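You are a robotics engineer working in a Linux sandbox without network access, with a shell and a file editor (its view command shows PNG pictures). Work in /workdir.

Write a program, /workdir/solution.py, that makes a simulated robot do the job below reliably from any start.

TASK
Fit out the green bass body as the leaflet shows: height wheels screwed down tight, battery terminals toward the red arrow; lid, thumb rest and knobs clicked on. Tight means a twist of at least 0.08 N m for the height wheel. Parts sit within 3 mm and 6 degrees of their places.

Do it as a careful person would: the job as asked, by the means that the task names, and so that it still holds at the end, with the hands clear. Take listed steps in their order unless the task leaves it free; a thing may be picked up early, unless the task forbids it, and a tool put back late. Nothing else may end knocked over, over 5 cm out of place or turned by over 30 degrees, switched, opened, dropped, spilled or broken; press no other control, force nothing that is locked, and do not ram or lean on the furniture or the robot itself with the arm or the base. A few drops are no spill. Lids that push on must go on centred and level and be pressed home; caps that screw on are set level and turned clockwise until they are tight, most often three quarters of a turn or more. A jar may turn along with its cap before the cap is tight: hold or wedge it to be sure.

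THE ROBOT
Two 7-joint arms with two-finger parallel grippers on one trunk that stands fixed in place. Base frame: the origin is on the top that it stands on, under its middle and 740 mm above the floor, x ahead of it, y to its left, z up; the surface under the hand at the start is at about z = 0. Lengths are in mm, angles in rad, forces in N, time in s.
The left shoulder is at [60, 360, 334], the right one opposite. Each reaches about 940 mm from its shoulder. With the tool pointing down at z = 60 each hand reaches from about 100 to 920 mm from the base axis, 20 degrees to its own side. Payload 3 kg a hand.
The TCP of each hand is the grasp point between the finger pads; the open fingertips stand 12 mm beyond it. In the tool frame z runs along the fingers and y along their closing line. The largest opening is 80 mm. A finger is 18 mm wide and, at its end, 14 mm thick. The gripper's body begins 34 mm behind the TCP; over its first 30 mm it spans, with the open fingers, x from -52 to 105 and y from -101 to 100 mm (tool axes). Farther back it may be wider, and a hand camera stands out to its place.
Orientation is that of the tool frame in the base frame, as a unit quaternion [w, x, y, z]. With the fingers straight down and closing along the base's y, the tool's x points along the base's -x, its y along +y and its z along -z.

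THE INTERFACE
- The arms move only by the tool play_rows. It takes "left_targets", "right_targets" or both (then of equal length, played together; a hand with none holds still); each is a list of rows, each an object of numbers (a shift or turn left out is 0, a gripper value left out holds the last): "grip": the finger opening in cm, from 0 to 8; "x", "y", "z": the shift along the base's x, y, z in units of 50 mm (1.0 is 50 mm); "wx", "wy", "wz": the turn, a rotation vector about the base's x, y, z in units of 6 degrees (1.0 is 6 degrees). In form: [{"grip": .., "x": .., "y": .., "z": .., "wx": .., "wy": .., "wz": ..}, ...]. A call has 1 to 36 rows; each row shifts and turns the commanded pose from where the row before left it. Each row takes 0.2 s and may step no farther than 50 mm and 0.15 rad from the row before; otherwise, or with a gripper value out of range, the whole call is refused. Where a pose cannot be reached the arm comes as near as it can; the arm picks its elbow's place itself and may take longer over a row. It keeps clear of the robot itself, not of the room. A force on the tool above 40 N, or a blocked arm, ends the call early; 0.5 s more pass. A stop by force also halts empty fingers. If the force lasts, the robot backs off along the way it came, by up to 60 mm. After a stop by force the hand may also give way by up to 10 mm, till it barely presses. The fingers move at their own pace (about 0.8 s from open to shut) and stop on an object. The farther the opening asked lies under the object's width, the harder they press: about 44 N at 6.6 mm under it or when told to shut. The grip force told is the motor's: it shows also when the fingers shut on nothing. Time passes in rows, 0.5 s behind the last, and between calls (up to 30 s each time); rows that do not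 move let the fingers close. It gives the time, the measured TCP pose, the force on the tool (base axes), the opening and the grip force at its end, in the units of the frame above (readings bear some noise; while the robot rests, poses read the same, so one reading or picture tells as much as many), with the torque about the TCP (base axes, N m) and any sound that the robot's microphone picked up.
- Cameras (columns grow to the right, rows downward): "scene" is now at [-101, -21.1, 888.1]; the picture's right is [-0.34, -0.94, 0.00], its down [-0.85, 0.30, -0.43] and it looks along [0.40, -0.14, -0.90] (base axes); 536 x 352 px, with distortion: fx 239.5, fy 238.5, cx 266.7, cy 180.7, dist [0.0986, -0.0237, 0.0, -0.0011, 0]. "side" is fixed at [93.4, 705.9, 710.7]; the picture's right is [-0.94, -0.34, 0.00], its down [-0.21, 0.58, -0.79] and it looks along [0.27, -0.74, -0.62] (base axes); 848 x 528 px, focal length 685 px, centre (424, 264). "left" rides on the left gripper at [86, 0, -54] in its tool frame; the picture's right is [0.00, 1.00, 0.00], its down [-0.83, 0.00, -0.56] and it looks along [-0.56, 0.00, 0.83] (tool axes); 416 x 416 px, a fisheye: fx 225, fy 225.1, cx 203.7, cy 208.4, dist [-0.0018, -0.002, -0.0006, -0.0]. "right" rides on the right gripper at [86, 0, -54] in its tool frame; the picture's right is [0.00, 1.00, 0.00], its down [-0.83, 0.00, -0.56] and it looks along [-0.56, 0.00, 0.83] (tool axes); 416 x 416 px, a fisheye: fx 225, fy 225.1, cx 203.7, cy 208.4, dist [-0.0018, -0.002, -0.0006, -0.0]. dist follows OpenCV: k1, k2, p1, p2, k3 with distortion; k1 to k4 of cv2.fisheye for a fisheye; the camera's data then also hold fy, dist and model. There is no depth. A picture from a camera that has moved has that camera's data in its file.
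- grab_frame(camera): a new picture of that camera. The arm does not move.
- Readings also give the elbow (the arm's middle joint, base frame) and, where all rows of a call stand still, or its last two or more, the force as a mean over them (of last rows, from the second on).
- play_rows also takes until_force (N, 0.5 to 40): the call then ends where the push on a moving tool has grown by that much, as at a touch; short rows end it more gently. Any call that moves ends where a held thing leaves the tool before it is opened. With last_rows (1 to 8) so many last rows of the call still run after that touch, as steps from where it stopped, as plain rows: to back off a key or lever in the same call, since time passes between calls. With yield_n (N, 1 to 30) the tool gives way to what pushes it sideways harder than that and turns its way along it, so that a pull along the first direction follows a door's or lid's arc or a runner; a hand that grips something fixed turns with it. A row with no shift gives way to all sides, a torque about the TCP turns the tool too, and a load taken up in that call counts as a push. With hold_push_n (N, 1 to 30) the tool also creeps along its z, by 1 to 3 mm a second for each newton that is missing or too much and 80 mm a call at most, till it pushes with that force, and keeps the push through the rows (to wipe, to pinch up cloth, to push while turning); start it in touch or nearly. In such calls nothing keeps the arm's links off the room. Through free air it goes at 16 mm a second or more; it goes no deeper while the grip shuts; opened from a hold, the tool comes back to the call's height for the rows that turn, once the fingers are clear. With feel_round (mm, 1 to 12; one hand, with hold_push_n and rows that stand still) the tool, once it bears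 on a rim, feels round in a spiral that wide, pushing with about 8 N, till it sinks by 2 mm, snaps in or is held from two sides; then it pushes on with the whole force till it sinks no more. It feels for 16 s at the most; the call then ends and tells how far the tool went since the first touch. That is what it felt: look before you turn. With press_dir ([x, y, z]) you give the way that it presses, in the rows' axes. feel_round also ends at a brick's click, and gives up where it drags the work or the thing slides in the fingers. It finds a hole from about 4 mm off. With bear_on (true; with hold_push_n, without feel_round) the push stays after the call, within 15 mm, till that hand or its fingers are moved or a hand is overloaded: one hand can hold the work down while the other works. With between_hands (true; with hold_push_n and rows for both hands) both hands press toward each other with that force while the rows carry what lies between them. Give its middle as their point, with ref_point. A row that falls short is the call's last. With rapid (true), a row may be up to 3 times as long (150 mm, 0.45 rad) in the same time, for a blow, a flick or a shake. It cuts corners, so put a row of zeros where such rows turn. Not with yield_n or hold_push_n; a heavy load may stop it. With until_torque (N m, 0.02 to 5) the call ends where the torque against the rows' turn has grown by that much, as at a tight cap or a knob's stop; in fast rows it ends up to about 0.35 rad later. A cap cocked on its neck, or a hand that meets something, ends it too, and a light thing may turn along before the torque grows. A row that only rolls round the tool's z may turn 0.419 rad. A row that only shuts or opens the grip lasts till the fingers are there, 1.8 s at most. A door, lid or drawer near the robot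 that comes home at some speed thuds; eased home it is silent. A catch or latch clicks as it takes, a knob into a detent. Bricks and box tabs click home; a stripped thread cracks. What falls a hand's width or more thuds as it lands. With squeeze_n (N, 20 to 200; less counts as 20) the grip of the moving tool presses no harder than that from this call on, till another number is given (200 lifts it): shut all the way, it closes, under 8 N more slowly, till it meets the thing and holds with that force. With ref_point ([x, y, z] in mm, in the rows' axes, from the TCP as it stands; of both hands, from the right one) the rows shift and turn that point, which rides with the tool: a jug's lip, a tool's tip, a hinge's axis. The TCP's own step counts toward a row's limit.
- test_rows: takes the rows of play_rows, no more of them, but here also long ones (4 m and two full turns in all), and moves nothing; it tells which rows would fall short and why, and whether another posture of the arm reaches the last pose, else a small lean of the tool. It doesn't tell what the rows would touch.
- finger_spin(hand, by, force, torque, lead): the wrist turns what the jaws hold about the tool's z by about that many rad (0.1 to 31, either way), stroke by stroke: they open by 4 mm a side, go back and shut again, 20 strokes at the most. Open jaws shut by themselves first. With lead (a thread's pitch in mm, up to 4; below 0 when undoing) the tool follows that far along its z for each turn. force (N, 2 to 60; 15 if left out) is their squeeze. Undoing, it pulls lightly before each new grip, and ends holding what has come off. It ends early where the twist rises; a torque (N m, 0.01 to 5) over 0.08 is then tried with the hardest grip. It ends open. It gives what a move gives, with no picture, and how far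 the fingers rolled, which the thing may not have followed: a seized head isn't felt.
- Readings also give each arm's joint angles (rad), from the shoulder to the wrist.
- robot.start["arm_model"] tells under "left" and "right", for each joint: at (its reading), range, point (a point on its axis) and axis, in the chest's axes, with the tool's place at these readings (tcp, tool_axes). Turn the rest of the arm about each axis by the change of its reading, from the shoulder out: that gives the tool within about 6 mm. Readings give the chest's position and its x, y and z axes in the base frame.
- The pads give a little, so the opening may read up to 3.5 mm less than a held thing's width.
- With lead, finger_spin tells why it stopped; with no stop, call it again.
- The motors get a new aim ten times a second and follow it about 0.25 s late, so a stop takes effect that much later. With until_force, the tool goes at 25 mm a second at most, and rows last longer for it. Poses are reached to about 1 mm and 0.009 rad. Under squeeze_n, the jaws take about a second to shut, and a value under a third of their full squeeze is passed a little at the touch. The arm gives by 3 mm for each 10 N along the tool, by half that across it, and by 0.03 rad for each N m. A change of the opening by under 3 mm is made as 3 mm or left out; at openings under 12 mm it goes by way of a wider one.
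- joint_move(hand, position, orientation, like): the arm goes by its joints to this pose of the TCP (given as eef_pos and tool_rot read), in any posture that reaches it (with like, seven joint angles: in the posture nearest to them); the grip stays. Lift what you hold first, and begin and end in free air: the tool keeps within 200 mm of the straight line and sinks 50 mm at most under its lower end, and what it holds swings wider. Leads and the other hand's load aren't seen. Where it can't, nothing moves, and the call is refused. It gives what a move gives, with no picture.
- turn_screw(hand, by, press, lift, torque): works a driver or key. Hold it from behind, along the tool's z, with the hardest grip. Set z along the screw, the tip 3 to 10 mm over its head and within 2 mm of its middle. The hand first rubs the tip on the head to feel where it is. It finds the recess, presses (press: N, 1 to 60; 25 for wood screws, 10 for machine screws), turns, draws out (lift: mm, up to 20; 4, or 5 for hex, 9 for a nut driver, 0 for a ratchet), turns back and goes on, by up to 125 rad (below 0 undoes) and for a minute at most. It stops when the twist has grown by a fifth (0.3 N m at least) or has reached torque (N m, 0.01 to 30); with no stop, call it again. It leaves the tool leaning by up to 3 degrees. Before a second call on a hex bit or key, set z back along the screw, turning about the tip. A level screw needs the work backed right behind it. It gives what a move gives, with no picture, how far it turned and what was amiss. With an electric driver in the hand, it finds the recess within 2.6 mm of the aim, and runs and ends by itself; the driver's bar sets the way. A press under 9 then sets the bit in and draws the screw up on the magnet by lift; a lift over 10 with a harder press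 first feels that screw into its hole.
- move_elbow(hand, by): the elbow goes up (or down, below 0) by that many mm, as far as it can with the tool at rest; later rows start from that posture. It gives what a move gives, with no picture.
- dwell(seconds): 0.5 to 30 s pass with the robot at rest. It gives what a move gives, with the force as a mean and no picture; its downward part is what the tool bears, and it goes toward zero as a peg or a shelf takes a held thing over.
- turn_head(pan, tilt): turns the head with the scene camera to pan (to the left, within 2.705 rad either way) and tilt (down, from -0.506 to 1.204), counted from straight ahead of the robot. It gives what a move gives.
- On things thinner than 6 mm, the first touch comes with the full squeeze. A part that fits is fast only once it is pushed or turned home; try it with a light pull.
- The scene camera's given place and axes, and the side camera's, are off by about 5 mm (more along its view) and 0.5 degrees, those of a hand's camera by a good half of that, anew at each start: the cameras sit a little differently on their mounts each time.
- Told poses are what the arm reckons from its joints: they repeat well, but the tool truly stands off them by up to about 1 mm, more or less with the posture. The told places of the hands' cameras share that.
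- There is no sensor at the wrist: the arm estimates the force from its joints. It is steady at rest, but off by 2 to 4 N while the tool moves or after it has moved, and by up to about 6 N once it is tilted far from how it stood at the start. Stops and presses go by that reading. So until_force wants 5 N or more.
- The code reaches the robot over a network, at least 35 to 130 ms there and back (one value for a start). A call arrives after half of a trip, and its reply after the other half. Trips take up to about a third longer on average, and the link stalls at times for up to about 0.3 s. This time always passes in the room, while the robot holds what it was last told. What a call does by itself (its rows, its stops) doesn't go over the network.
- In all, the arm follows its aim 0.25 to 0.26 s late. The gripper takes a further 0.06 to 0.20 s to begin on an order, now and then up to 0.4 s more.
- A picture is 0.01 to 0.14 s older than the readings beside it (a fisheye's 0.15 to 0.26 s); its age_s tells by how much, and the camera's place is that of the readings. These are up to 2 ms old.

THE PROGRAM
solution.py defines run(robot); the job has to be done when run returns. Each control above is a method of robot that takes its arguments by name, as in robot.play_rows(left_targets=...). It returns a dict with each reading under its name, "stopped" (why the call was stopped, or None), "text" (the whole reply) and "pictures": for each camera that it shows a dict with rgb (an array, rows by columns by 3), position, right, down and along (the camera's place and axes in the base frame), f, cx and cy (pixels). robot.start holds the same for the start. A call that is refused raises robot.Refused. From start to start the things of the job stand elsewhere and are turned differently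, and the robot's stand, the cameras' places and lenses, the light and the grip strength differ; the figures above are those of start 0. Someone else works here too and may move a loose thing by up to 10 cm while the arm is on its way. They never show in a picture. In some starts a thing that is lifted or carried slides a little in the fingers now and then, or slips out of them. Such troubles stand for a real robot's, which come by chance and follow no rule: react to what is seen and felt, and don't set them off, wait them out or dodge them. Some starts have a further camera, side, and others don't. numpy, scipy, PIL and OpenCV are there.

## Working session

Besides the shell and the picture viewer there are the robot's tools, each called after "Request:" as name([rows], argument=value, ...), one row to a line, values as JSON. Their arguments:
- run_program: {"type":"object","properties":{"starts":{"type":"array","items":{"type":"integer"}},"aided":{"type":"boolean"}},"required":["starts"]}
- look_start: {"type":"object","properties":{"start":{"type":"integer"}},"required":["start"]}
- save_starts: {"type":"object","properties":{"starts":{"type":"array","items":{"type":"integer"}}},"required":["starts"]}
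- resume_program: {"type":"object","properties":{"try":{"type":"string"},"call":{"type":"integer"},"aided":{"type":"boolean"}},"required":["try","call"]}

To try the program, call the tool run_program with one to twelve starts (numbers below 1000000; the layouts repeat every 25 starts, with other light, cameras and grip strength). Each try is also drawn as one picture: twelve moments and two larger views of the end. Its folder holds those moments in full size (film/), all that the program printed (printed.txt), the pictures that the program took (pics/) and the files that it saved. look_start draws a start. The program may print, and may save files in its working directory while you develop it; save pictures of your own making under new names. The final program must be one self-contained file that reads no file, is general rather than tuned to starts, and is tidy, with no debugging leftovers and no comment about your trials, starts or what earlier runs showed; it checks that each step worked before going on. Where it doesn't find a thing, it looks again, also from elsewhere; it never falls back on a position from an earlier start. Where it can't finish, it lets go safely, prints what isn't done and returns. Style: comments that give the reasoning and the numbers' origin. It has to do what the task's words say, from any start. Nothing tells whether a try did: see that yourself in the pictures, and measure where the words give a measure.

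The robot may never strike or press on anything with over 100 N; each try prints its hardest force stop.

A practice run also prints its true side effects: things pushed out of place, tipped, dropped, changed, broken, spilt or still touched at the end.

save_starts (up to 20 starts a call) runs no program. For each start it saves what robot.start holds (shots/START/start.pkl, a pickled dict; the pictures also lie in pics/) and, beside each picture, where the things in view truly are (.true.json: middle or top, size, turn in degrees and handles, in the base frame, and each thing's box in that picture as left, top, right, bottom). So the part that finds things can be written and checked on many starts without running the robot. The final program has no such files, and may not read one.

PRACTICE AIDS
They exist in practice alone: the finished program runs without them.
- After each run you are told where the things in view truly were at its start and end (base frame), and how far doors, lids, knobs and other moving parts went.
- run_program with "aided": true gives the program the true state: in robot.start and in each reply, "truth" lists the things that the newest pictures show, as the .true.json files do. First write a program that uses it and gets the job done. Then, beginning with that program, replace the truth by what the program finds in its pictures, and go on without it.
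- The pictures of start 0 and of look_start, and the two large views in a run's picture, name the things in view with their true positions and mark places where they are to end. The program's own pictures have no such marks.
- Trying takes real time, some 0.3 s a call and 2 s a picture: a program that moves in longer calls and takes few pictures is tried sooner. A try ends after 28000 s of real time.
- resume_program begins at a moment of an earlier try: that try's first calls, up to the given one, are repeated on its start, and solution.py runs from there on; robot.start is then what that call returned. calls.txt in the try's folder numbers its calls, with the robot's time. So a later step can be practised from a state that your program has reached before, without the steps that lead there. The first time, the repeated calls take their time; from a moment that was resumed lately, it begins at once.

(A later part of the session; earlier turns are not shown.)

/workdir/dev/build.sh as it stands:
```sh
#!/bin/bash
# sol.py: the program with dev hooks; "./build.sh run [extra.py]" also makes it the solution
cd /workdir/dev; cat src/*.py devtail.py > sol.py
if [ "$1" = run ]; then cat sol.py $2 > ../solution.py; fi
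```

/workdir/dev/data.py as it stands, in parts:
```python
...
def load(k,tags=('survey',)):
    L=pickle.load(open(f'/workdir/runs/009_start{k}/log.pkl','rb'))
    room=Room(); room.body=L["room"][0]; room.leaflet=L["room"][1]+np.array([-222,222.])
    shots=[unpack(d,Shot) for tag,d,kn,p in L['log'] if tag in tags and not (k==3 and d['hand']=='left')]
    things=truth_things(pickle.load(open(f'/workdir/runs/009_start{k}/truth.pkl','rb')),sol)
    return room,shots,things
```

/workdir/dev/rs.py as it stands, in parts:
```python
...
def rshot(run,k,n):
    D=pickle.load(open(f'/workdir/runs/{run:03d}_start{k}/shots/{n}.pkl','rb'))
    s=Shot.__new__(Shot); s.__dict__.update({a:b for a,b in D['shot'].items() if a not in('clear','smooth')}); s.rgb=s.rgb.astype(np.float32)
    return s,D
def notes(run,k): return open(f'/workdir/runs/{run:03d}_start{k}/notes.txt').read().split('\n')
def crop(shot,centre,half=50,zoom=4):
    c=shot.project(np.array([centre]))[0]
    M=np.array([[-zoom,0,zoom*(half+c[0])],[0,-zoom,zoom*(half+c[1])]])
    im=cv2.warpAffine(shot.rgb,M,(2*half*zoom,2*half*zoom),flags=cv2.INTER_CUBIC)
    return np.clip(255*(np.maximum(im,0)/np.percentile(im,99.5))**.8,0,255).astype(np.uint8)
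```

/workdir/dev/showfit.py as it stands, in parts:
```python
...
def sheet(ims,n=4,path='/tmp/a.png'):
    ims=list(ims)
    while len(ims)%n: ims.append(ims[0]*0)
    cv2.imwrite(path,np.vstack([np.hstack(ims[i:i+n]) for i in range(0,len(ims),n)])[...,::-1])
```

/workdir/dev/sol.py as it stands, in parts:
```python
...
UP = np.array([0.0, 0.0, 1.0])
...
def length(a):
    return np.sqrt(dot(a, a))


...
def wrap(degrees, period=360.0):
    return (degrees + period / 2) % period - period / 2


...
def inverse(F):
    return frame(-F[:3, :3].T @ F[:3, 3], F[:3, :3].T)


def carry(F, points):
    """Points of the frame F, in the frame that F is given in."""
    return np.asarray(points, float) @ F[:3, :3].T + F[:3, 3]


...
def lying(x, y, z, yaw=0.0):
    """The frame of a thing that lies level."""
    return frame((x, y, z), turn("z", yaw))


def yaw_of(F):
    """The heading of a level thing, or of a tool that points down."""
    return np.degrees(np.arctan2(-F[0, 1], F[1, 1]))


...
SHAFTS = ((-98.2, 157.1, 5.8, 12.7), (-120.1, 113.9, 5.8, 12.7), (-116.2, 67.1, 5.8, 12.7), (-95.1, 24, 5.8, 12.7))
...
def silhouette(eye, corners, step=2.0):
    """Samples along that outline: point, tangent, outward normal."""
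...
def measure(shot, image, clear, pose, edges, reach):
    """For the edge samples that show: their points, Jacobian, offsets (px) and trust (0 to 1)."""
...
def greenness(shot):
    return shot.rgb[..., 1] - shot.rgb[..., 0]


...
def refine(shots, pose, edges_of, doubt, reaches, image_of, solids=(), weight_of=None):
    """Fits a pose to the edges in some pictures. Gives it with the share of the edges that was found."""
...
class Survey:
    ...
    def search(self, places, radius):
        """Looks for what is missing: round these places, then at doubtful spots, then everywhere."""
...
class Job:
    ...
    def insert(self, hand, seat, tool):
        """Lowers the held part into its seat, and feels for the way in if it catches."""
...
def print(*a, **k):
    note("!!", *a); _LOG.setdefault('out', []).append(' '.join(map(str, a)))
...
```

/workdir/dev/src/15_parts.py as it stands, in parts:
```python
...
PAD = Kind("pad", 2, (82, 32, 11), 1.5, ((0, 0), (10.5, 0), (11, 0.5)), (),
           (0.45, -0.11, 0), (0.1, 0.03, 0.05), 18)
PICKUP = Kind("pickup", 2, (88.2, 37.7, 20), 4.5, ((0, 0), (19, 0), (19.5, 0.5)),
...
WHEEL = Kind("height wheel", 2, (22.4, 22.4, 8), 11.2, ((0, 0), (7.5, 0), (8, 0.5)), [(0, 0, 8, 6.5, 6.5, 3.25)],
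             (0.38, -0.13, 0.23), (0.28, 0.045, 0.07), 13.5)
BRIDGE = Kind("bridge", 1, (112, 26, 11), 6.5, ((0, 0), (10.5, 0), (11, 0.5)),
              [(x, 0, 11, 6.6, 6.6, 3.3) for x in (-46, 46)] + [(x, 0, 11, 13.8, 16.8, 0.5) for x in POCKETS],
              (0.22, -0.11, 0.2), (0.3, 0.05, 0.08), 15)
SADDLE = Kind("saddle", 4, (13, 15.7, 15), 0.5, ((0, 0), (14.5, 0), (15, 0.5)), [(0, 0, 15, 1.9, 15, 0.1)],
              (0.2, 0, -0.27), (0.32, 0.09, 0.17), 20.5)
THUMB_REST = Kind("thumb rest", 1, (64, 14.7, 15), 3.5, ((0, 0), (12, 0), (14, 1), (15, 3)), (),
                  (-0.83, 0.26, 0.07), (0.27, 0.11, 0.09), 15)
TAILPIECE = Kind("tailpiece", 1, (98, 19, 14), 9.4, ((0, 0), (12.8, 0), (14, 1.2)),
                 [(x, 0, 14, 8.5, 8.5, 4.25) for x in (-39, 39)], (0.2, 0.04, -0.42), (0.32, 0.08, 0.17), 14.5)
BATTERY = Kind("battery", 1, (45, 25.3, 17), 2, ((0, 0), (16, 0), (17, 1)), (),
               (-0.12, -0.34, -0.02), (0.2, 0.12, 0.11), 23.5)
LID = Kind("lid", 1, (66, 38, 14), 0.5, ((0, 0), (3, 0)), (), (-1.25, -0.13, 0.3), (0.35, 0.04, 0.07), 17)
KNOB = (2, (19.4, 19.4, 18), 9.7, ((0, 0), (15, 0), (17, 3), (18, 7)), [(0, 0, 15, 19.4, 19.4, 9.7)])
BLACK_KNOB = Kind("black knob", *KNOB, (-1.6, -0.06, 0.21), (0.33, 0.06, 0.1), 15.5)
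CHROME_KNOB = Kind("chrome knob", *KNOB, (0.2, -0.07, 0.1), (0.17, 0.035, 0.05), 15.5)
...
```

```bash
cd /workdir/dev; cat src/35_find.py src/50_survey.py devtail.py; cat rs.py showfit.py
```

```text
# ---------------------------------------------------------------- finding things

def find_body(shot):
    """The body's frame to some 5 mm, from its three copper-coloured cavities in the green."""
    cell = 2.0
    xs, ys = np.arange(60, 640, cell), np.arange(-520, 520, cell)
    top = shot.colours(plane(xs, ys, BODY_TOP)) + 5
    redness = np.clip((top[..., 0] - top[..., 1]) / (top[..., 0] + top[..., 1]), -0.15, 0.25)
    patch = plane(np.arange(-90, 91) * cell, np.arange(-90, 91) * cell, 0)
    best = (-1.0, None)
    for yaw in range(-30, 31, 2):
        p = patch @ turn("z", yaw)
        inside = np.minimum.reduce([box_gap(p, (x - a / 2, y - b / 2, -99), (x + a / 2, y + b / 2, 99))
                                    for x, y, a, b in CAVITIES])
        near = (inside < 24).astype(np.float32)
        pattern = (inside < 0) - np.float32((inside < 0).sum() / near.sum()) * near
        match = cv2.matchTemplate(redness, pattern / np.float32((inside < 0).sum()), cv2.TM_CCORR)
        _, score, _, (j, i) = cv2.minMaxLoc(match)
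        if score > best[0]:
            best = (score, lying(xs[i + 90], ys[j + 90], 0, yaw))
    return best


def find_leaflet(shot, body):
    """How far the leaflet stands off the body's middle, from the steps at its two white sides."""
    ys = np.arange(-420.0, 420)
    up = np.linspace(0.05, 0.95, 40)[:, None, None]
    points = LEAFLET_FOOT + up * (LEAFLET_TOP - LEAFLET_FOOT) + ys[:, None] * np.array([0, 1, 0])
    white = np.log(shot.colours(carry(body, points))[..., 2] + 5)
    step = np.median(white[:, 10:] - white[:, :-10], 0)
    width = int(2 * LEAFLET_HALF)
    both = np.minimum(step[:-width], -step[width:]) + 0.3 * (step[:-width] - step[width:])
    return both.max(), ys[both.argmax() + 5] + LEAFLET_HALF


def fit_leaflet(shots, body, middle):
    """Trues that up with the hands' pictures, on the sides of its face and of the sheet that it stands on."""
    edges = np.array([(LEAFLET_FOOT + part * span + (0, side * LEAFLET_HALF, 1), unit(span), (0, side, 0))
                      for span in (0.4 * (LEAFLET_TOP - LEAFLET_FOOT), np.array([150.0, 0, 0]))
                      for part in np.linspace(0.03, 1, 36) for side in (1, -1)])
    fits = [refine(shots, body @ lying(0, middle + by, 0), lambda eye: edges, (3, 6, 0.1, 1e-4, 1e-4, 1e-4),
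                   (4, 3, 2), lambda shot: shot.rgb) for by in range(-16, 17, 4)]
    pose, share = max(fits, key=lambda fit: fit[1])
    return share, (inverse(body) @ pose)[1, 3]


def matches(shot, near, edges, span, yaws, cell):
    """Yields the fits of level edges within `span` of the frame `near`: score and pose, the best first.

    The picture is drawn flat onto the edges' plane, and each edge in it becomes a complex number
    of twice its direction, so that dark on light counts the same as light on dark."""
    points, normals = edges[:, 0] @ [1, 1j, 0], edges[:, 2] @ [1, 1j, 0]
    size = cv2.getOptimalDFTSize(int(2 * (span + np.abs(points).max()) / cell) + 6)
    at = (np.arange(size) - size // 2) * cell
    uv = shot.project(carry(near, plane(at, at, edges[0, 0, 2])))
    flat = sample(shot.smooth, uv)
    lines = (((cv2.Sobel(flat, -1, 0, 1) + 1j * cv2.Sobel(flat, -1, 1, 0)) / 8) ** 2).mean(-1)
    # Wood grain changes the brightness by some 2 % a millimetre, the edge of a part by 6 % or more.
    lines *= sample(shot.clear, uv, cv2.INTER_NEAREST) / (np.abs(lines) + (0.03 * cell) ** 2)
    spectrum = fft.fft2(lines.astype(np.complex64))
    best, best_yaw = np.full((size, size), -1, np.float32), np.zeros((size, size))
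    for yaw in yaws:
        swing = np.exp(1j * np.radians(yaw))
        pattern, p = np.zeros((size, size), np.complex64), points * swing / cell
        np.add.at(pattern, (np.round(p.real).astype(int), np.round(p.imag).astype(int)), (normals * swing) ** 2)
        score = fft.ifft2(spectrum * fft.fft2(pattern).conj()).real / len(points)
        best_yaw[score > best] = yaw
        best = np.maximum(best, score)
    best[np.hypot(*np.meshgrid(at, at)) > span] = -1
    while True:
        _, score, _, (j, i) = cv2.minMaxLoc(best)
        yield score, near @ lying(at[i], at[j], 0, best_yaw[i, j])
        cv2.circle(best, (j, i), int((0.3 * np.abs(points).max() + 4) / cell), -1, -1)


def part_matches(shot, kind, near, span, swing, cell):
    # From one heading to the next, the part's ends move by a cell and a half.
    steps = 0 if kind.round else int(np.ceil(np.radians(swing) * kind.size[0] / (3 * cell)))
    return matches(shot, near, kind.top, span, np.arange(-steps, steps + 1) * swing / max(steps, 1), cell)


def tint(colours):
    """The brightness, redness and blueness of the median of some colours, as logarithms."""
    red, green, blue = np.log(np.median(colours.reshape(-1, 3), 0) + 8)
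    return np.array([green, red - green, blue - green])


def top_colours(shot, kind, pose):
    return shot.colours(carry(pose, plane(np.linspace(-0.38, 0.38, 15) * kind.size[0],
                                          np.linspace(-0.33, 0.33, 9) * kind.size[1], kind.shoulder)))


def colour_score(shot, kind, pose):
    """0 where a part has the colour of its kind, and less the farther it is off."""
    wood = shot.colours(carry(pose, rim(0, 0, 0, kind.size[0] + 24, kind.size[1] + 24, 12)[:, 0]))
    top = top_colours(shot, kind, pose)
    off = length((tint(top) - tint(wood) - kind.colour) / kind.spread)
    score = -0.04 * max(off ** 2 - 3, 0)
    if kind is CHROME_KNOB:
        # Chrome mirrors the wood, so its outline is faint; but its dome always shows a lamp's glint.
        score += 0.45 * np.clip((np.log(top[..., 2].max() + 8) - np.log(np.median(top[..., 2]) + 8)) / 0.5 - 0.4, -0.4, 1)
    return score


def red_end_ahead(shots, pose):
    """The battery's pose, turned so that its x points to the red band by the terminals."""
    tops = [top_colours(shot, BATTERY, pose) for shot in shots]
    return pose if sum(tint(top[-3:])[1] - tint(top[:3])[1] for top in tops) > 0 else pose @ lying(0, 0, 0, 180)


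def shows(shot, room, kind, pose):
    """Whether a picture shows nearly all of a part's top, and from near enough."""
    points = carry(pose, kind.top[::3, 0])
    clear = (sample(shot.clear, shot.project(points), cv2.INTER_NEAREST) > 0) & room.sight(shot.eye, points, shot.links)
    return clear.mean() > 0.8 and length(shot.eye - pose[:3, 3]) < 370


SURE, DOUBTFUL = 0.95, 0.6  # parts score 1.0 to 1.8; shadows, knots and corners stay under 0.8


def judge(shots, kind, pose):
    """Fits a supposed part to pictures that show it, and gives a score with the fitted pose.

    The score adds up the share of the edges that lie where they should, how well those of the top
    run along the model's, and the colour. It is a little lower the fewer the pictures are."""
    pose, _ = fit_part(shots, kind, pose, reaches=(4, 3, 2, 2))
    scores = []
    for shot in shots:
        own, share = fit_part([shot], kind, pose, (0.7, 0.7, 0.3, 1e-3, 1e-3, 0.02), (2, 2))
        scores.append(share + next(part_matches(shot, kind, own, 1.5, 0, 1.0))[0] + colour_score(shot, kind, own))
    return np.mean(scores) - 0.15 / len(shots), red_end_ahead(shots, pose) if kind is BATTERY else pose


def sightings(shots, room, kind):
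    """What may be parts of one kind on the free table: score and thing, the best first."""
    guesses = []
    for shot in shots:
        near = lying(*(shot.eye + shot.aim)[:2] / 2, 0, yaw_of(room.body))
        for score, pose in islice(part_matches(shot, kind, near, 1.1 * shot.eye[2], 90, 1.5), 60):
            if score < 0.25:
                break
            if (room.open_table(pose[:3, 3]) and colour_score(shot, kind, pose) > -0.8
                    and room.things_gap(pose[:3, 3] + UP) > 4):
                guesses.append((score, pose))
    found, tried = [], []
    for _, pose in sorted(guesses, key=lambda guess: -guess[0]):
        if len(tried) < 30 and all(length((pose - other)[:3, 3]) > 3 for other in tried):
            tried.append(pose)
            showing = [shot for shot in shots if shows(shot, room, kind, pose)]
            if showing:
                score, pose = judge(showing, kind, pose)
                found.append((score, Thing(kind, pose)))
    return sorted(found, key=lambda sighting: -sighting[0])


# ---------------------------------------------------------------- looking over the bench

class Survey:
    """Finds out where everything is, and keeps the room's list of things up to date."""

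    def __init__(self, arms, room):
        self.arms, self.room = arms, room
        self.body = {}  # the body's frame as each arm reckons it; the two differ by up to 3 mm

    def missing(self, kind):
        return kind.count - sum(thing.kind is kind for thing in self.room.things)

    def begin(self):
        leaflet = self.find_bench()
        shots = []
        for hand in HANDS:
            self.calibrate(hand)
            shots += self.look_over(hand, self.table_cells(), 240)
        share, middle = fit_leaflet(shots, self.room.body, leaflet)
        if share > 0.35:
            self.room.leaflet = middle + np.array([-1, 1]) * (LEAFLET_HALF + 1)
        self.search(self.take_stock(shots), 0)

    def find_bench(self):
        """Finds the body and the leaflet with the head's camera."""
        arms, best = self.arms, (-1.0, None)
        for pan in (0.0, -0.35, 0.35):
            arms.call("turn_head", pan=pan, tilt=1.1)
            best = max(best, find_body(arms.look("scene")), key=lambda found: found[0])
            if best[0] > 0.15:
                break
        if best[0] < 0.08:
            raise Trouble("the bass body is not to be seen")
        self.room.body = best[1]
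        for hand in HANDS:
            arms.park(hand)
        shot = arms.look("scene")
        self.room.body = max(best, find_body(shot), key=lambda found: found[0])[1]
        score, middle = find_leaflet(shot, self.room.body)
        if score > 0.4:
            self.room.leaflet = middle + np.array([-1, 1]) * (LEAFLET_HALF + 15)
        return middle

    def calibrate(self, hand):
        """Looks at the body from four sides and from higher up; that tells the camera's mount."""
        arms, room = self.arms, self.room
        arms.park(OTHER[hand])
        way = 1 if hand == "right" else -1
        for swing in (0, 25, -25):
            shots = []
            for side, height in ((40, 230), (-90, 135), (0, 135), (90, 135), (170, 135)):
                middle = carry(room.body, (-10, 60, 0))
                out = middle - SHOULDER[hand]
                yaw = np.degrees(np.arctan2(out[1], out[0])) + way * side + swing
                try:
                    arms.reach(hand, [tool_at(middle + turn("z", yaw) @ [45, 0, height], yaw)])
                except NoWay:
                    continue
                shots.append(arms.look(hand))
            if len(shots) < 3:
                continue
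            # The head's camera may be 20 mm off, which is more than the edge fit takes up.
            guess = max((next(matches(shot, room.body, BODY_RIMS, 40, range(-8, 9), 1.5)) for shot in shots),
                        key=lambda found: found[0])[1]
            body, mount, share = calibrate(shots, guess)
            if share > 0.55:
                room.body, self.body[hand], arms.mount[hand] = body, body, mount
                return
        raise Trouble(f"the {hand} camera can't make out the body's edges")

    def table_cells(self):
        cells = carry(self.room.body, plane(np.arange(-335, 361, 25.0), np.arange(-600, 616, 25.0), 8)).reshape(-1, 3)
        return cells[self.room.open_table(cells) & (cells[:, 0] > -10)]

    def views(self, hand, cells, height):
        """Poses and postures for a few pictures that show all these cells, as far as they can be seen."""
        arms, room, spacing = self.arms, self.room, 0.3 * height
        aims = np.unique(np.round(cells / spacing) * spacing * [1, 1, 0], axis=0)
        tools = []
        for yaw, lean in product(range(0, 360, 30), (-15, 10)):
            camera = tool_at((0, 0, 0), yaw, lean) @ MOUNT
            ray = camera[:3, :3] @ FREE_VIEW
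            tools += [tool_at(aim + ray * height / ray[2] - camera[:3, 3], yaw, lean) for aim in aims]
        seen = np.array([carry(inverse(tool @ MOUNT), cells) for tool in tools])
        shown = in_view(seen) & (length(seen) < 1.35 * height)
        views, unseen, checked = [], np.ones(len(cells), bool), {}
        # Always the view that adds most; whether the arm can take it is worked out only then.
        while True:
            gain = (shown & unseen).sum(1)
            k = gain.argmax()
            if gain[k] <= len(cells) // 200:
                return views
            if k in checked:
                unseen &= ~shown[k]
                views.append((tools[k], checked[k]))
                continue
            shell = carry(tools[k], HAND_OPEN[:, :3])
            spare = np.minimum.reduce([room.furniture_gap(shell), room.stand_gap(shell), room.fittings_gap(shell)])
            cost, checked[k] = arms.posture(hand, [tools[k]]) if (spare - HAND_OPEN[:, 3]).min() > 20 else (np.inf, None)
            shown[k] &= cost < 2
            if shown[k].any():
                shown[k, shown[k]] = room.sight(carry(tools[k], MOUNT[:3, 3]), cells[shown[k]], arms.links(hand, checked[k]))

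    def look_over(self, hand, cells, height):
        """Pictures of those of the cells that lie on this hand's side."""
        arms, shots = self.arms, []
        cells = cells[(cells[:, 1] > 0) == (hand == "left")]
        if not len(cells):
            return shots
        arms.park(OTHER[hand])
        views = self.views(hand, cells, height)
        while views:
            nearest = np.argmin([np.abs(joints - arms.joints(hand)).max() for _, joints in views])
            try:
                arms.travel(hand, *views.pop(nearest))
            except NoWay:
                continue
            shots.append(arms.look(hand))
        return shots

    def take_stock(self, shots):
        """Strikes out the loose things that these pictures don't bear out, and adds the missing ones
        that they show. Gives the places where a missing one only might be."""
        room, doubts = self.room, []
        for thing in [thing for thing in room.things if thing.seat is None]:
            showing = [shot for shot in shots if shows(shot, room, thing.kind, thing.pose)]
            if showing and judge(showing, thing.kind, thing.pose)[0] < 0.75:
                room.things.remove(thing)
        # Big parts first, since an end or a corner of one may pass for a small part.
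        for kind in sorted(KINDS, key=lambda kind: -kind.size[0]):
            for score, thing in sightings(shots, room, kind) if self.missing(kind) else ():
                if self.missing(kind) and room.things_gap(thing.footprint()).min() > -1:
                    if score > SURE:
                        room.things.append(thing)
                    elif score > DOUBTFUL:
                        doubts.append(thing.place)
        return doubts

    def search(self, places, radius):
        """Looks for what is missing: round these places, then at doubtful spots, then everywhere."""
        cells = self.table_cells()
        for height in (200, 160, 230, 160, 170):
            if not any(self.missing(kind) for kind in KINDS):
                return
            if height in (230, 170):
                wanted = cells
            elif len(places):
                wanted = cells[cdist(cells[:, :2], np.array(places)[:, :2]).min(1) < radius + 25]
            else:
                continue
            hands = sorted(HANDS, key=lambda hand: np.abs(self.arms.joints(hand) - PARKED[hand])[:6].max() < 0.1)
            places, radius = self.take_stock([shot for hand in hands for shot in self.look_over(hand, wanted, height)])[:6], 0


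# ================================================================ development only
import os, pickle, time, json, sys, traceback
cv2.setNumThreads(1)
np.set_printoptions(precision=2, suppress=True, linewidth=190)
_LOG = {}
_print = print
def _fmt(a):
    if isinstance(a, (float, np.floating)): return f"{a:.2f}"
    return str(a)
def note(*a):
    if 'f' in _LOG: _print(f"[{_LOG['spy'].n} t={_LOG['spy'].t:.0f} s{_LOG.get('k',0)}]", *map(_fmt, a), file=_LOG['f'], flush=True)
def print(*a, **k):
    note("!!", *a); _LOG.setdefault('out', []).append(' '.join(map(str, a)))
class _Spy:
    def __init__(s, robot):
        s._r = robot; s.start = robot.start; s.Refused = robot.Refused; s.n = 0; s.t = 0; s.log = open('spy.txt', 'w'); s.truth = None
    def __getattr__(s, name):
        f = getattr(s._r, name)
        def g(**k):
            short = {a: (f'{len(b)} rows {json.dumps({x: round(y, 3) for x, y in b[0].items() if abs(y) > 1e-4})}' if a.endswith('_targets') else (np.round(b, 2).tolist() if isinstance(b, (list, tuple, float)) else b)) for a, b in k.items()}
            s.n += 1
            try: r = f(**k)
            except s.Refused as e:
                _print(s.n, 'REFUSED', name, short, e, file=s.log, flush=True); note('REFUSED', name, str(e)[:100]); raise
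            s.truth = r.get('truth') or s.truth
            h = k.get('hand') or k.get('camera') or ('left' if 'left_targets' in k else 'right')
            info = ''
            if h in ('left', 'right') and h + '_eef_pos' in r:
                info = f"pos {r[h+'_eef_pos']} F {r[h+'_wrist_force']} w {r[h+'_gripper_width']} g {r[h+'_grasp_force']}"
                if 'like' in k: info += f" dq {np.abs(np.array(k['like'])-r[h+'_joint angles']).max():.2f}"
            extra = ' | '.join(l for l in r.get('text', '').split('\n') if l and not l.startswith(('time_s', 'left_', 'right_', 'chest', 'head pan', 'truth')))
            s.t = r.get('time_s', s.t)
            _print(f"{s.n} t={s.t} {name} {short} -> {info} {extra if name != 'grab_frame' else ''}", file=s.log, flush=True)
            if r.get('stopped') and 'until_force' not in k and name != 'finger_spin' or 'thud' in extra: note('STOP', name, extra[:300])
            return r
        return g
_run, _look, _fit, _approach = run, Arms.look, Job.fit, Job.approach
def _look2(self, camera):
    shot = _look(self, camera); _LOG['k'] = _LOG.get('k', 0) + 1
    if 'f' in _LOG:
        d = dict(shot.__dict__); d['rgb'] = shot.rgb.astype(np.uint8); load = self.load.get(camera)
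        pickle.dump(dict(shot=d, n=_LOG['spy'].n, load=load and (load.kind.name, load.in_hand), truth=_LOG['spy'].truth, body=self.room.body, leaflet=self.room.leaflet,
                         things=[(t.kind.name, t.pose, t.seat) for t in self.room.things if t.in_hand is None]), open(f"shots/{_LOG['k']}.pkl", 'wb'))
        if load and _LOG['spy'].truth:
            T = shot.tool @ load.in_hand; c = carry(T, (0, 0, load.kind.height / 2))
            t = min(_LOG['spy'].truth, key=lambda t: length(t['centre'] - c)); d = (t['centre'] - c) @ shot.tool[:3, :3]
            if length(d) < 25 and (length(d) > 2.2 or t['tilt'] > 1): note('TRUE-IN-HAND', t['name'], d, 'tilt', t['tilt'])
    return shot
Arms.look = _look2
def _fit2(self, seat):
    note('==', SEATS.index(seat), seat.kind.name, 'things', len(self.room.things))
    if 'f' in _LOG:
        pickle.dump(dict(body=self.survey.body, room=self.room.body, leaflet=self.room.leaflet, mount=self.arms.mount, bias=self.arms.bias, n=_LOG['spy'].n,
                         things=[(t.kind.name, t.pose, t.seat) for t in self.room.things]), open(f"state{SEATS.index(seat)}.pkl", 'wb'))
    _LOG['done'] = SEATS.index(seat); r = _fit(self, seat); _LOG['done'] += 1
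    return r
Job.fit = _fit2
def _approach2(self, plan):
    T = plan.way[-1]
    note('plan', plan.thing.kind.name, plan.thing.place[:2].round(), plan.hand, 'plain' if plan.hold.plain else 'awkward' if plan.drag is None else f'drag {plan.drag.round()}',
         f"cost {plan.cost:.1f} yaw {yaw_of(T):.0f} lean {np.degrees(np.arcsin(-T[2,0])):.0f} open {plan.hold.opening:.0f}")
    return _approach(self, plan)
Job.approach = _approach2
def run(robot):
    os.makedirs('shots', exist_ok=True)
    _LOG.update(f=open('notes.txt', 'w'), spy=_Spy(robot)); t0 = time.time()
    try:
        globals().get('_experiment', _run)(_LOG['spy'])
    except Exception:
        note(traceback.format_exc()); _print(traceback.format_exc()[-600:])
    _print('done', _LOG.get('done'), 'troubles', len(_LOG.get('out', [])), 'sim', _LOG['spy'].t, 'real', round(time.time() - t0), [o[:70] for o in _LOG.get('out', [])[-2:]])
"""load shots saved by devtail"""
import sys,pickle,glob,re; sys.path.insert(0,'/workdir/dev')
from showfit import *
def rshot(run,k,n):
    D=pickle.load(open(f'/workdir/runs/{run:03d}_start{k}/shots/{n}.pkl','rb'))
    s=Shot.__new__(Shot); s.__dict__.update({a:b for a,b in D['shot'].items() if a not in('clear','smooth')}); s.rgb=s.rgb.astype(np.float32)
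    return s,D
def notes(run,k): return open(f'/workdir/runs/{run:03d}_start{k}/notes.txt').read().split('\n')
def crop(shot,centre,half=50,zoom=4):
    c=shot.project(np.array([centre]))[0]
    M=np.array([[-zoom,0,zoom*(half+c[0])],[0,-zoom,zoom*(half+c[1])]])
    im=cv2.warpAffine(shot.rgb,M,(2*half*zoom,2*half*zoom),flags=cv2.INTER_CUBIC)
    return np.clip(255*(np.maximum(im,0)/np.percentile(im,99.5))**.8,0,255).astype(np.uint8)
import sys,pickle; sys.path.insert(0,'/workdir/dev')
import sol
from sol import *
from harness import *
KIND={k.name:k for k in sol.__dict__.values() if isinstance(k,Kind)}
def overlay(shot,pose,edges,centre,half=60,zoom=4,solids=(),image=None):
    uv,across,_=in_picture(shot,pose,edges); c=shot.project(np.array([centre]))[0]
    M=np.array([[-zoom,0,zoom*(half+c[0])],[0,-zoom,zoom*(half+c[1])]])
    im=cv2.warpAffine(shot.rgb,M,(2*half*zoom,2*half*zoom),flags=cv2.INTER_CUBIC)
    im=np.clip(255*(np.maximum(im,0)/np.percentile(im,99.5))**.8,0,255).astype(np.uint8)
    clear=clear_pixels(shot,solids); ok=sample(clear,uv,cv2.INTER_NEAREST)>0
    off,st=find_edges(shot.rgb if image is None else image,uv,across,2)
    for u,o,f,t in zip(uv,ok,off,st):
        if o:
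            p=M@np.r_[u,1]; cv2.circle(im,(int(p[0]*8),int(p[1]*8)),10,(0,255,0) if abs(f)<.5 and t>4 else (255,0,255),-1,cv2.LINE_AA,shift=3)
    return im
def sheet(ims,n=4,path='/tmp/a.png'):
    ims=list(ims)
    while len(ims)%n: ims.append(ims[0]*0)
    cv2.imwrite(path,np.vstack([np.hstack(ims[i:i+n]) for i in range(0,len(ims),n)])[...,::-1])
```

```bash
cd /workdir/dev; python - <<'E'
import re
p='src/15_parts.py'; s=open(p).read()
for a,b in [("(0.45, -0.11, 0), (0.1, 0.03, 0.05), 18)","(0.44, -0.11, 0), (0.12, 0.03, 0.05), 18)"),
("(0.38, -0.13, 0.23), (0.28, 0.045, 0.07)","(0.33, -0.12, 0.22), (0.28, 0.045, 0.07)"),
("(0.22, -0.11, 0.2), (0.3, 0.05, 0.08)","(0.12, -0.1, 0.19), (0.33, 0.05, 0.08)"),
("(0.2, 0, -0.27), (0.32, 0.09, 0.17)","(0.14, 0.03, -0.35), (0.33, 0.09, 0.19)"),
("(-0.83, 0.26, 0.07), (0.27, 0.11, 0.09)","(-0.88, 0.28, 0.07), (0.27, 0.12, 0.11)"),
("(0.2, 0.04, -0.42), (0.32, 0.08, 0.17)","(0.16, 0.06, -0.45), (0.32, 0.08, 0.17)"),
("(-0.12, -0.34, -0.02), (0.2, 0.12, 0.11)","(-0.17, -0.55, -0.03), (0.2, 0.27, 0.11)"),
("(-1.25, -0.13, 0.3), (0.35, 0.04, 0.07)","(-1.3, -0.14, 0.3), (0.35, 0.04, 0.07)"),
("(-1.6, -0.06, 0.21), (0.33, 0.06, 0.1)","(-1.65, -0.09, 0.25), (0.33, 0.065, 0.11)")]:
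    assert a in s,a; s=s.replace(a,b)
open(p,'w').write(s)
E
./build.sh; for k in 25 26 32; do echo == $k; awk '/== 15/,0' ../runs/013_start$k/notes.txt | grep -E "==|body|down|in at|SEATED|press" | cut -c1-170 | head -32; done
```

```text
== 25
[646 t=1090 s152] == 15 black knob things 19
[651 t=1098 s153] !! black knob: the left arm can't get down to the black knob that way
[655 t=1101 s154] !! black knob: the left arm can't get down to the black knob that way
[659 t=1104 s155] !! black knob: the left arm can't get down to the black knob that way
[663 t=1108 s156] !! black knob: the left arm can't get down to the black knob that way
[680 t=1130 s160] body [-0.28 -0.03  0.01] 0.22
[684 t=1135 s161] down 9.62 [0.11 0.01] [-0.1  0.9 -0.1] True
[686 t=1143 s161] down 0.12 [ 0.81 -0.18] [ 0.5  0.7 -0.5] True
[686 t=1143 s161] in at [ 0.81 -0.18] yaw -0.00
[691 t=1148 s161] press [(1.1, 0), (0.9, 4), (0.9, 6), (0.8, 13), (0.6, 15), (-0.5, 16)] ['heard: snap']
[697 t=1154 s162] SEATED black knob [ 0.24 -1.29  0.16] -0.00 0.80
[697 t=1154 s162] == 16 black knob things 19
[729 t=1197 s167] body [ 0.21 -0.36 -0.03] 0.12
[733 t=1203 s168] down 8.23 [ 0.05 -0.25] [-0.2 -0.7 -2.7] True
[735 t=1207 s168] down -0.47 [-0.59 -0.74] [-1.1 -0.8  0.9] False
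[735 t=1207 s168] in at [-0.59 -0.74] yaw -135.00
[740 t=1211 s168] press [(0.5, 1), (0.5, 4), (0.4, 9), (0.3, 12), (0.3, 15), (-0.7, 15)] ['heard: snap']
[746 t=1218 s169] SEATED black knob [-0.92 -0.37  0.12] 0.00 0.81
[746 t=1218 s169] == 17 chrome knob things 19
[764 t=1244 s173] body [ 1.04 -0.13 -0.04] 0.26
[768 t=1250 s174] down 9.67 [ 0.58 -1.29] [-1.3  0.7  0. ] True
[770 t=1254 s174] down -4.83 [1.29 2.8 ] [-0.3  0.5  0.9] True
[770 t=1254 s174] in at [1.29 2.8 ] yaw 90.00
[782 t=1265 s174] press [(-3.8, 1), (-3.8, 19), (-3.8, 23), (-5.1, 20), (-6.0, 35), (-6.1, -1), (-6.1, 15), (-6.1, 26), (-6.1, -1), (-6.1, 9), (-6.1, 23), (-6.1, -3)] []
[788 t=1271 s175] SEATED chrome knob [ 0.9   0.75 -0.05] 0.00 0.28
[788 t=1271 s175] == 18 chrome knob things 19
[804 t=1293 s179] body [-1.01 -1.38 -0.  ] 0.30
[808 t=1299 s180] down 8.70 [ 0.29 -0.4 ] [-0.7  0.3 -0.5] True
[810 t=1308 s180] down -0.30 [ 0.99 -1.38] [-2.2 -0.3  3.9] False
[810 t=1308 s180] in at [ 0.99 -1.38] yaw 45.00
[812 t=1309 s180] press [(0.7, 4), (0.4, 13), (-0.5, 12)] ['heard: snap']
[818 t=1316 s181] SEATED chrome knob [-0.78 -1.66  0.05] -0.00 0.57
== 26
[633 t=1042 s129] == 15 black knob things 19
[650 t=1064 s133] body [-1.25 -0.33 -0.04] 0.17
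[654 t=1069 s134] down 7.67 [ 0.66 -0.09] [0.6 0.5 1.5] True
[656 t=1075 s134] down 0.17 [ 1.17 -0.15] [0.3 0.8 5.6] True
[656 t=1075 s134] in at [ 1.17 -0.15] yaw -150.00
[661 t=1079 s134] press [(1.2, 6), (1.3, 4), (1.1, 13), (1.1, 14), (1.0, 17), (-0.1, 17)] ['heard: snap']
[667 t=1086 s135] SEATED black knob [-0.2   1.42 -0.16] 0.00 0.56
[667 t=1086 s135] == 16 black knob things 19
[684 t=1104 s139] body [ 0.36 -0.09 -0.03] 0.29
[688 t=1110 s140] down 9.27 [-0.48  0.13] [-0.2  0.2  0.6] True
[690 t=1115 s140] down -0.03 [ 0.71 -0.48] [-1.9 -0.5  2.7] True
[690 t=1115 s140] in at [ 0.71 -0.48] yaw -75.00
[695 t=1119 s140] press [(1.0, 3), (0.9, 4), (0.8, 7), (0.6, 13), (0.5, 16), (-0.4, 17)] ['heard: snap']
[701 t=1125 s141] SEATED black knob [-1.09 -0.63 -0.17] -0.00 0.76
[701 t=1125 s141] == 17 chrome knob things 19
[719 t=1148 s145] body [-0.65  0.34  0.  ] 0.15
[723 t=1155 s146] down 0.16 [-0.24 -0.22] [ 0.2  0.5 -0.7] True
[723 t=1155 s146] in at [-0.24 -0.22] yaw 120.00
[727 t=1158 s146] press [(1.2, -1), (1.0, 5), (1.0, 8), (0.8, 16), (-0.1, 17)] ['heard: snap']
[733 t=1164 s147] SEATED chrome knob [-0.2  -0.06 -0.16] -0.00 0.58
[733 t=1164 s147] == 18 chrome knob things 19
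[751 t=1186 s151] body [0.8  0.43 0.01] 0.23
[755 t=1192 s152] down 8.18 [-0.92  0.07] [-0.6  1.1 -0.9] True
[757 t=1199 s152] down -0.12 [-0.12  0.74] [-1.3  0.7  2.2] False
[757 t=1199 s152] in at [-0.12  0.74] yaw 90.00
[759 t=1201 s152] press [(0.9, 2), (0.7, 10), (-0.3, 11)] ['heard: snap']
[765 t=1206 s153] SEATED chrome knob [-1.12  0.52 -0.19] 0.00 0.60
== 32
[543 t=998 s122] == 15 black knob things 19
[559 t=1018 s126] body [1.12 0.32 0.04] 0.29
[563 t=1024 s127] down 9.90 [ 0.01 -0.17] [-0.4  0.4 -0.6] True
[565 t=1028 s127] down 2.00 [1.51 0.53] [-2.   1.7 -0.1] True
[567 t=1031 s127] down 7.40 [0.61 0.43] [-2.4  1.5  0.4] True
[569 t=1035 s127] down 3.20 [1.41 0.13] [-1.4 -0.2 -1.4] True
[571 t=1038 s127] down 8.80 [-1.09 -0.06] [-0.5  1.   0. ] True
[573 t=1041 s127] down 7.10 [0.41 0.53] [ 0.8  0.5 -1. ] True
[575 t=1044 s127] down 8.40 [ 0.41 -0.77] [-0.2  1.2 -1.9] True
[577 t=1048 s127] down 2.80 [1.41 0.53] [-1.3  1.1  0.2] True
[579 t=1051 s127] down 8.80 [-1.49 -0.06] [-0.5  2.   1.4] True
[604 t=1083 s131] body [-1.25 -0.18 -0.03] 0.29
[608 t=1090 s132] down 4.07 [0.62 1.29] [-0.3  2.  -0.5] True
[610 t=1098 s132] down -0.03 [1.41 1.9 ] [-0.8  2.8  2.1] False
[610 t=1098 s132] in at [1.41 1.9 ] yaw -90.00
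[615 t=1102 s132] press [(1.0, 2), (0.9, 8), (0.8, 11), (0.7, 14), (0.5, 16), (-0.2, 17)] ['heard: snap']
[621 t=1108 s133] SEATED black knob [ 0.59  1.18 -0.11] -0.00 0.83
[621 t=1108 s133] == 16 black knob things 19
[639 t=1131 s137] body [-0.33 -0.25 -0.04] 0.20
[643 t=1137 s138] down 6.75 [-0.02 -0.48] [-1.   0.1 -3.1] True
[645 t=1145 s138] down -0.95 [-0.31 -0.76] [-0.1  1.4  1.7] False
[645 t=1145 s138] in at [-0.31 -0.76] yaw -150.00
[650 t=1149 s138] press [(0.1, 2), (-0.0, 5), (-0.0, 8), (-0.1, 10), (-0.2, 16), (-1.4, 17)] ['heard: snap']
[656 t=1156 s139] SEATED black knob [-0.67 -1.32 -0.08] 0.00 0.79
[656 t=1156 s139] == 17 chrome knob things 19
[673 t=1179 s143] body [ 0.44  0.08 -0.01] 0.21
[677 t=1185 s144] down 8.82 [0.73 0.24] [ 0.2 -0.2  0.8] True
[679 t=1190 s144] down -6.78 [1.49 2.81] [ 0.1  2.7 -2.9] True
[679 t=1190 s144] in at [1.49 2.81] yaw 105.00
[691 t=1200 s144] press [(-5.8, -3), (-5.8, 18), (-5.8, 30), (-5.8, 4), (-5.8, 14), (-5.8, 26), (-5.8, 6), (-5.8, 11), (-5.8, 26), (-5.8, 8), (-5.8, 14), (-5.8, 24)] []
[697 t=1206 s145] SEATED chrome knob [-0.02 -0.67 -0.04] -0.00 0.35
[697 t=1206 s145] == 18 chrome knob things 19
```

```bash
cd /workdir/dev; cat > /tmp/k1.py <<'E'
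import sys; sys.path.insert(0,'/workdir/dev')
from rs import *
ims=[]
for k,n,i in ((25,160,0),(25,167,1),(25,173,2),(25,179,3),(26,133,0),(26,139,1),(26,151,3),(32,126,0)):
    s,D=rshot(13,k,n); x,y,_,_=SHAFTS[i]
    ims.append(crop(s,carry(D['body'],(x,y,50)),22,7))
sheet(ims,4)
E
python /tmp/k1.py
```

```text
(no output)
```

View /tmp/a.png

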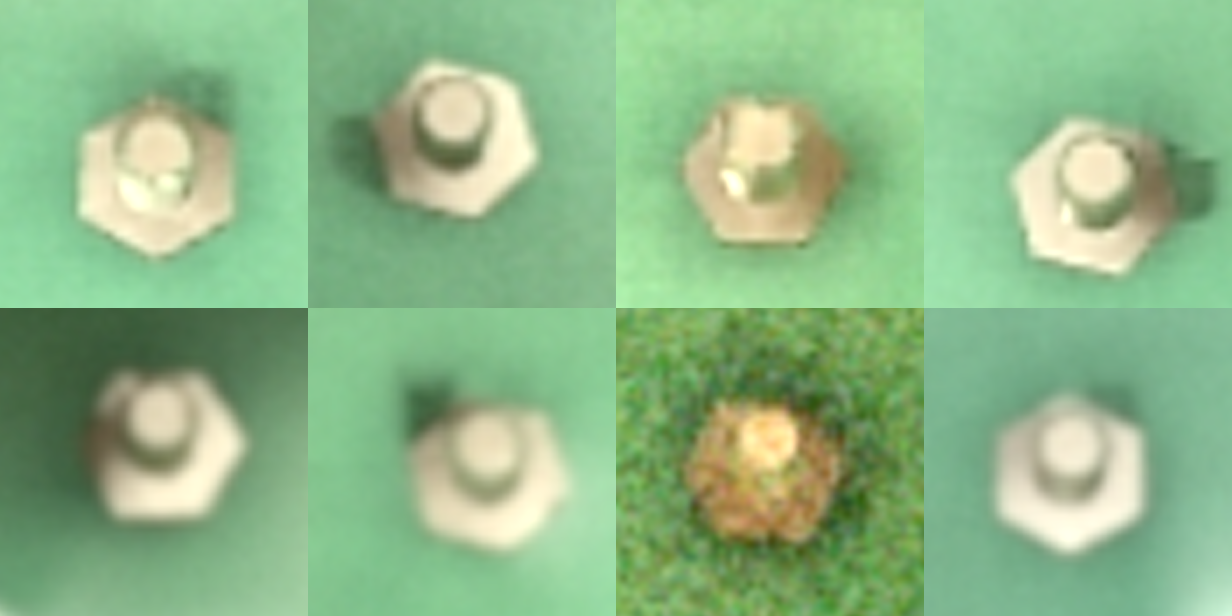

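```bash
cd /workdir/dev; cat > /tmp/k2.py <<'E'
import sys; sys.path.insert(0,'/workdir/dev')
from rs import *
def hexs(af,h,ang=0):
    t=np.radians(np.arange(6)*60+ang); R=af/2/np.cos(np.pi/6)
    return np.array([(R*np.cos(a),R*np.sin(a),z) for a in t for z in (45,45+h)])
rows=[]
for k in (25,26,27,28,32,33,35):
    for line in notes(13,k):
        if ' body [' not in line: continue
        n=int(re.search(r's(\d+)\]',line).group(1))
        s,D=rshot(13,k,n)
        if not D['load'] or 'knob' not in D['load'][0]: continue
        done=sum('knob' in t[0] and t[2] is not None for t in D['things']); x,y,_,_=SHAFTS[done]
        st=pickle.load(open(f'/workdir/runs/013_start{k}/state15.pkl','rb')); B=st['body'][s.hand]
        best=None
        for ang in range(0,60,10):
            P=B@lying(x,y,0,ang); C=hexs(11,2)
            pose,share=refine([s],P,lambda eye:silhouette(eye,C,1.0),(2,2,1e-3,1e-3,1e-3,0.1),(4,3,2,2),greenness)
            if best is None or share>best[0]: best=share,pose
        share,pose=best
        _,_,off,tr=measure(s,greenness(s),s.clear,pose,silhouette(carry(inverse(pose),s.eye),C,1.0),2)
        d=inverse(B)@pose
        print(k,n,done,s.hand,np.round(d[:2,3]-(x,y),2),round(wrap(yaw_of(d),60),1),round(share,2),'size off px',round(np.average(off,weights=tr),2),'dist',round(length(s.eye-pose[:3,3]-45*UP)))
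E
python /tmp/k2.py
```

```text
(no output)
```

```bash
cd /workdir/dev; python - <<'E'
import sys; sys.path.insert(0,'/workdir/dev')
from rs import *
s,D=rshot(13,25,160); print(D['load'], [l for l in notes(13,25) if 's160]' in l])
E
```

```text
(no output)
```

```bash
cd /workdir/dev; echo "from builtins import print" >> rs.py; python /tmp/k2.py
```

```text
25 160 0 right [-0.92 -0.11] -3.8 0.44 size off px 0.65 dist 131
25 167 1 left [-0.46 -0.25] -0.0 0.4 size off px 0.29 dist 133
25 173 2 right [-0.49 -0.69] 0.5 0.53 size off px 0.6 dist 131
25 179 3 right [-0.85 -2.37] 6.8 0.42 size off px 0.27 dist 130
26 133 0 left [-0.12  0.33] -1.9 0.4 size off px 0.16 dist 134
26 139 1 left [-0.16  0.54] -7.1 0.42 size off px 0.38 dist 134
26 145 2 right [-0.29  0.4 ] 15.5 0.53 size off px 0.06 dist 135
26 151 3 right [-0.47  0.3 ] 9.2 0.49 size off px 0.22 dist 136
27 146 0 right [-0.32  0.04] 18.6 0.41 size off px 0.35 dist 140
27 153 1 right [-0.37  0.11] -10.1 0.48 size off px 0.14 dist 140
27 159 2 right [-0.51  0.52] 5.7 0.59 size off px 0.46 dist 140
27 165 3 right [-0.7  0.6] -0.6 0.53 size off px 0.49 dist 140
28 128 0 right [-0.93  0.26] 2.6 0.47 size off px 0.37 dist 133
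28 134 1 left [-0.54  0.39] 1.2 0.4 size off px 0.2 dist 129
28 140 2 right [-0.8   0.36] -8.4 0.44 size off px 0.45 dist 133
28 147 3 right [-1.   -2.01] 5.3 0.42 size off px 0.25 dist 132
32 126 0 left [-0.51 -0.37] -2.2 0.34 size off px 0.26 dist 136
32 131 0 left [-0.04  0.36] 1.5 0.4 size off px 0.73 dist 136
32 137 1 left [ 0.11 -0.09] -4.9 0.41 size off px 0.16 dist 137
32 143 2 right [-0.37 -0.66] 0.5 0.57 size off px 0.47 dist 139
32 150 3 right [-0.59 -1.45] -1.3 0.48 size off px 0.5 dist 138
32 155 3 left [-1.19 -0.97] -3.4 0.5 size off px 0.47 dist 137
33 132 0 left [-0.08  0.04] -6.3 0.45 size off px 0.44 dist 132
33 138 1 left [-0.1   0.28] -4.5 0.45 size off px 0.65 dist 132
33 144 2 right [-0.12 -0.67] 8.8 0.51 size off px 0.4 dist 136
33 150 3 right [ 0.18 -0.56] 7.4 0.58 size off px 0.42 dist 135
35 169 0 left [-0.68  0.36] -27.7 0.45 size off px 0.4 dist 135
35 175 1 left [-0.45  1.08] 4.6 0.45 size off px 0.39 dist 135
35 181 2 right [-0.48 -0.92] -10.3 0.48 size off px 0.43 dist 132
35 186 2 left [-0.75  0.76] -1.7 0.51 size off px 0.52 dist 135
35 192 3 right [ 0.02 -0.81] 0.5 0.49 size off px 0.71 dist 132
```

```bash
cd /workdir/dev; cat > /tmp/k2.py <<'E'
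import sys; sys.path.insert(0,'/workdir/dev')
from rs import *
def hexs(af,h,ang=0):
    t=np.radians(np.arange(6)*60+ang); R=af/2/np.cos(np.pi/6)
    return np.array([(R*np.cos(a),R*np.sin(a),z) for a in t for z in (45,45+h)])
rows=[]
for k in (25,26,27,28,32,33,35):
    for line in notes(13,k):
        if ' body [' not in line: continue
        n=int(re.search(r's(\d+)\]',line).group(1))
        s,D=rshot(13,k,n)
        if not D['load'] or 'knob' not in D['load'][0]: continue
        done=sum('knob' in t[0] and t[2] is not None for t in D['things']); x,y,_,_=SHAFTS[done]
        st=pickle.load(open(f'/workdir/runs/013_start{k}/state15.pkl','rb')); B=st['body'][s.hand]
        best=None
        for ang,af in product(range(0,60,10),(12,13)):
            P=B@lying(x,y,0,ang); C=hexs(af,2)
            pose,share=refine([s],P,lambda eye:silhouette(eye,C,1.0),(2,2,1e-3,1e-3,1e-3,0.1),(4,3,2,2),greenness)
            if best is None or share>best[0]: best=share,pose,C,af
        share,pose,C,af=best
        _,_,off,tr=measure(s,greenness(s),s.clear,pose,silhouette(carry(inverse(pose),s.eye),C,1.0),2)
        d=inverse(B)@pose
        rows.append((done,*(d[:2,3]-(x,y)),wrap(yaw_of(d),60),share,af+2*np.average(off,weights=tr)*length(s.eye-pose[:3,3]-45*UP)/225))
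        if k<29: print(k,n,done,s.hand,np.round(d[:2,3]-(x,y),2),round(wrap(yaw_of(d),60),1),round(share,2),af,'size',round(rows[-1][-1],2))
rows=np.array(rows)
for i in range(4): print(i,rows[rows[:,0]==i].mean(0),rows[rows[:,0]==i].std(0))
E
python /tmp/k2.py
```

```text
25 160 0 right [-1.09 -0.21] -0.8 0.83 12 size 11.93
25 167 1 left [-0.93 -0.51] 1.1 0.81 12 size 12.03
25 173 2 right [-0.56 -0.57] -2.1 0.78 12 size 11.8
25 179 3 right [-0.74 -2.02] -19.5 0.24 12 size 11.89
26 133 0 left [-0.93  0.1 ] 1.1 0.76 12 size 12.32
26 139 1 left [-0.65  0.3 ] -0.7 0.79 12 size 12.05
26 145 2 right [-0.61 -0.01] 1.3 0.72 12 size 11.94
26 151 3 right [-0.72  0.  ] -15.9 0.61 12 size 11.98
27 146 0 right [-0.54  0.29] 0.8 0.81 12 size 12.07
27 153 1 right [-0.74  0.72] -2.4 0.77 12 size 12.19
27 159 2 right [-0.61  0.69] 0.8 0.78 12 size 11.79
27 165 3 right [-0.85  0.7 ] 0.2 0.76 12 size 11.87
28 128 0 right [-1.36  0.31] 1.4 0.8 12 size 11.89
28 134 1 left [-1.13  0.72] -1.2 0.81 12 size 12.05
28 140 2 right [-1.02  0.25] 1.9 0.76 12 size 12.02
28 147 3 right [-0.52 -1.  ] 11.7 0.23 12 size 12.0
0 [ 0.   -0.54  0.24  0.04  0.79 12.07] [0.   0.54 0.26 0.96 0.03 0.14]
1 [ 1.   -0.58  0.53 -0.81  0.77 12.06] [0.   0.4  0.53 1.04 0.05 0.11]
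2 [ 2.   -0.61 -0.17  1.78  0.76 11.89] [0.   0.23 0.69 3.37 0.03 0.08]
3 [ 3.   -0.63 -0.8  -3.32  0.62 11.92] [0.   0.49 0.8  9.24 0.23 0.05]
```

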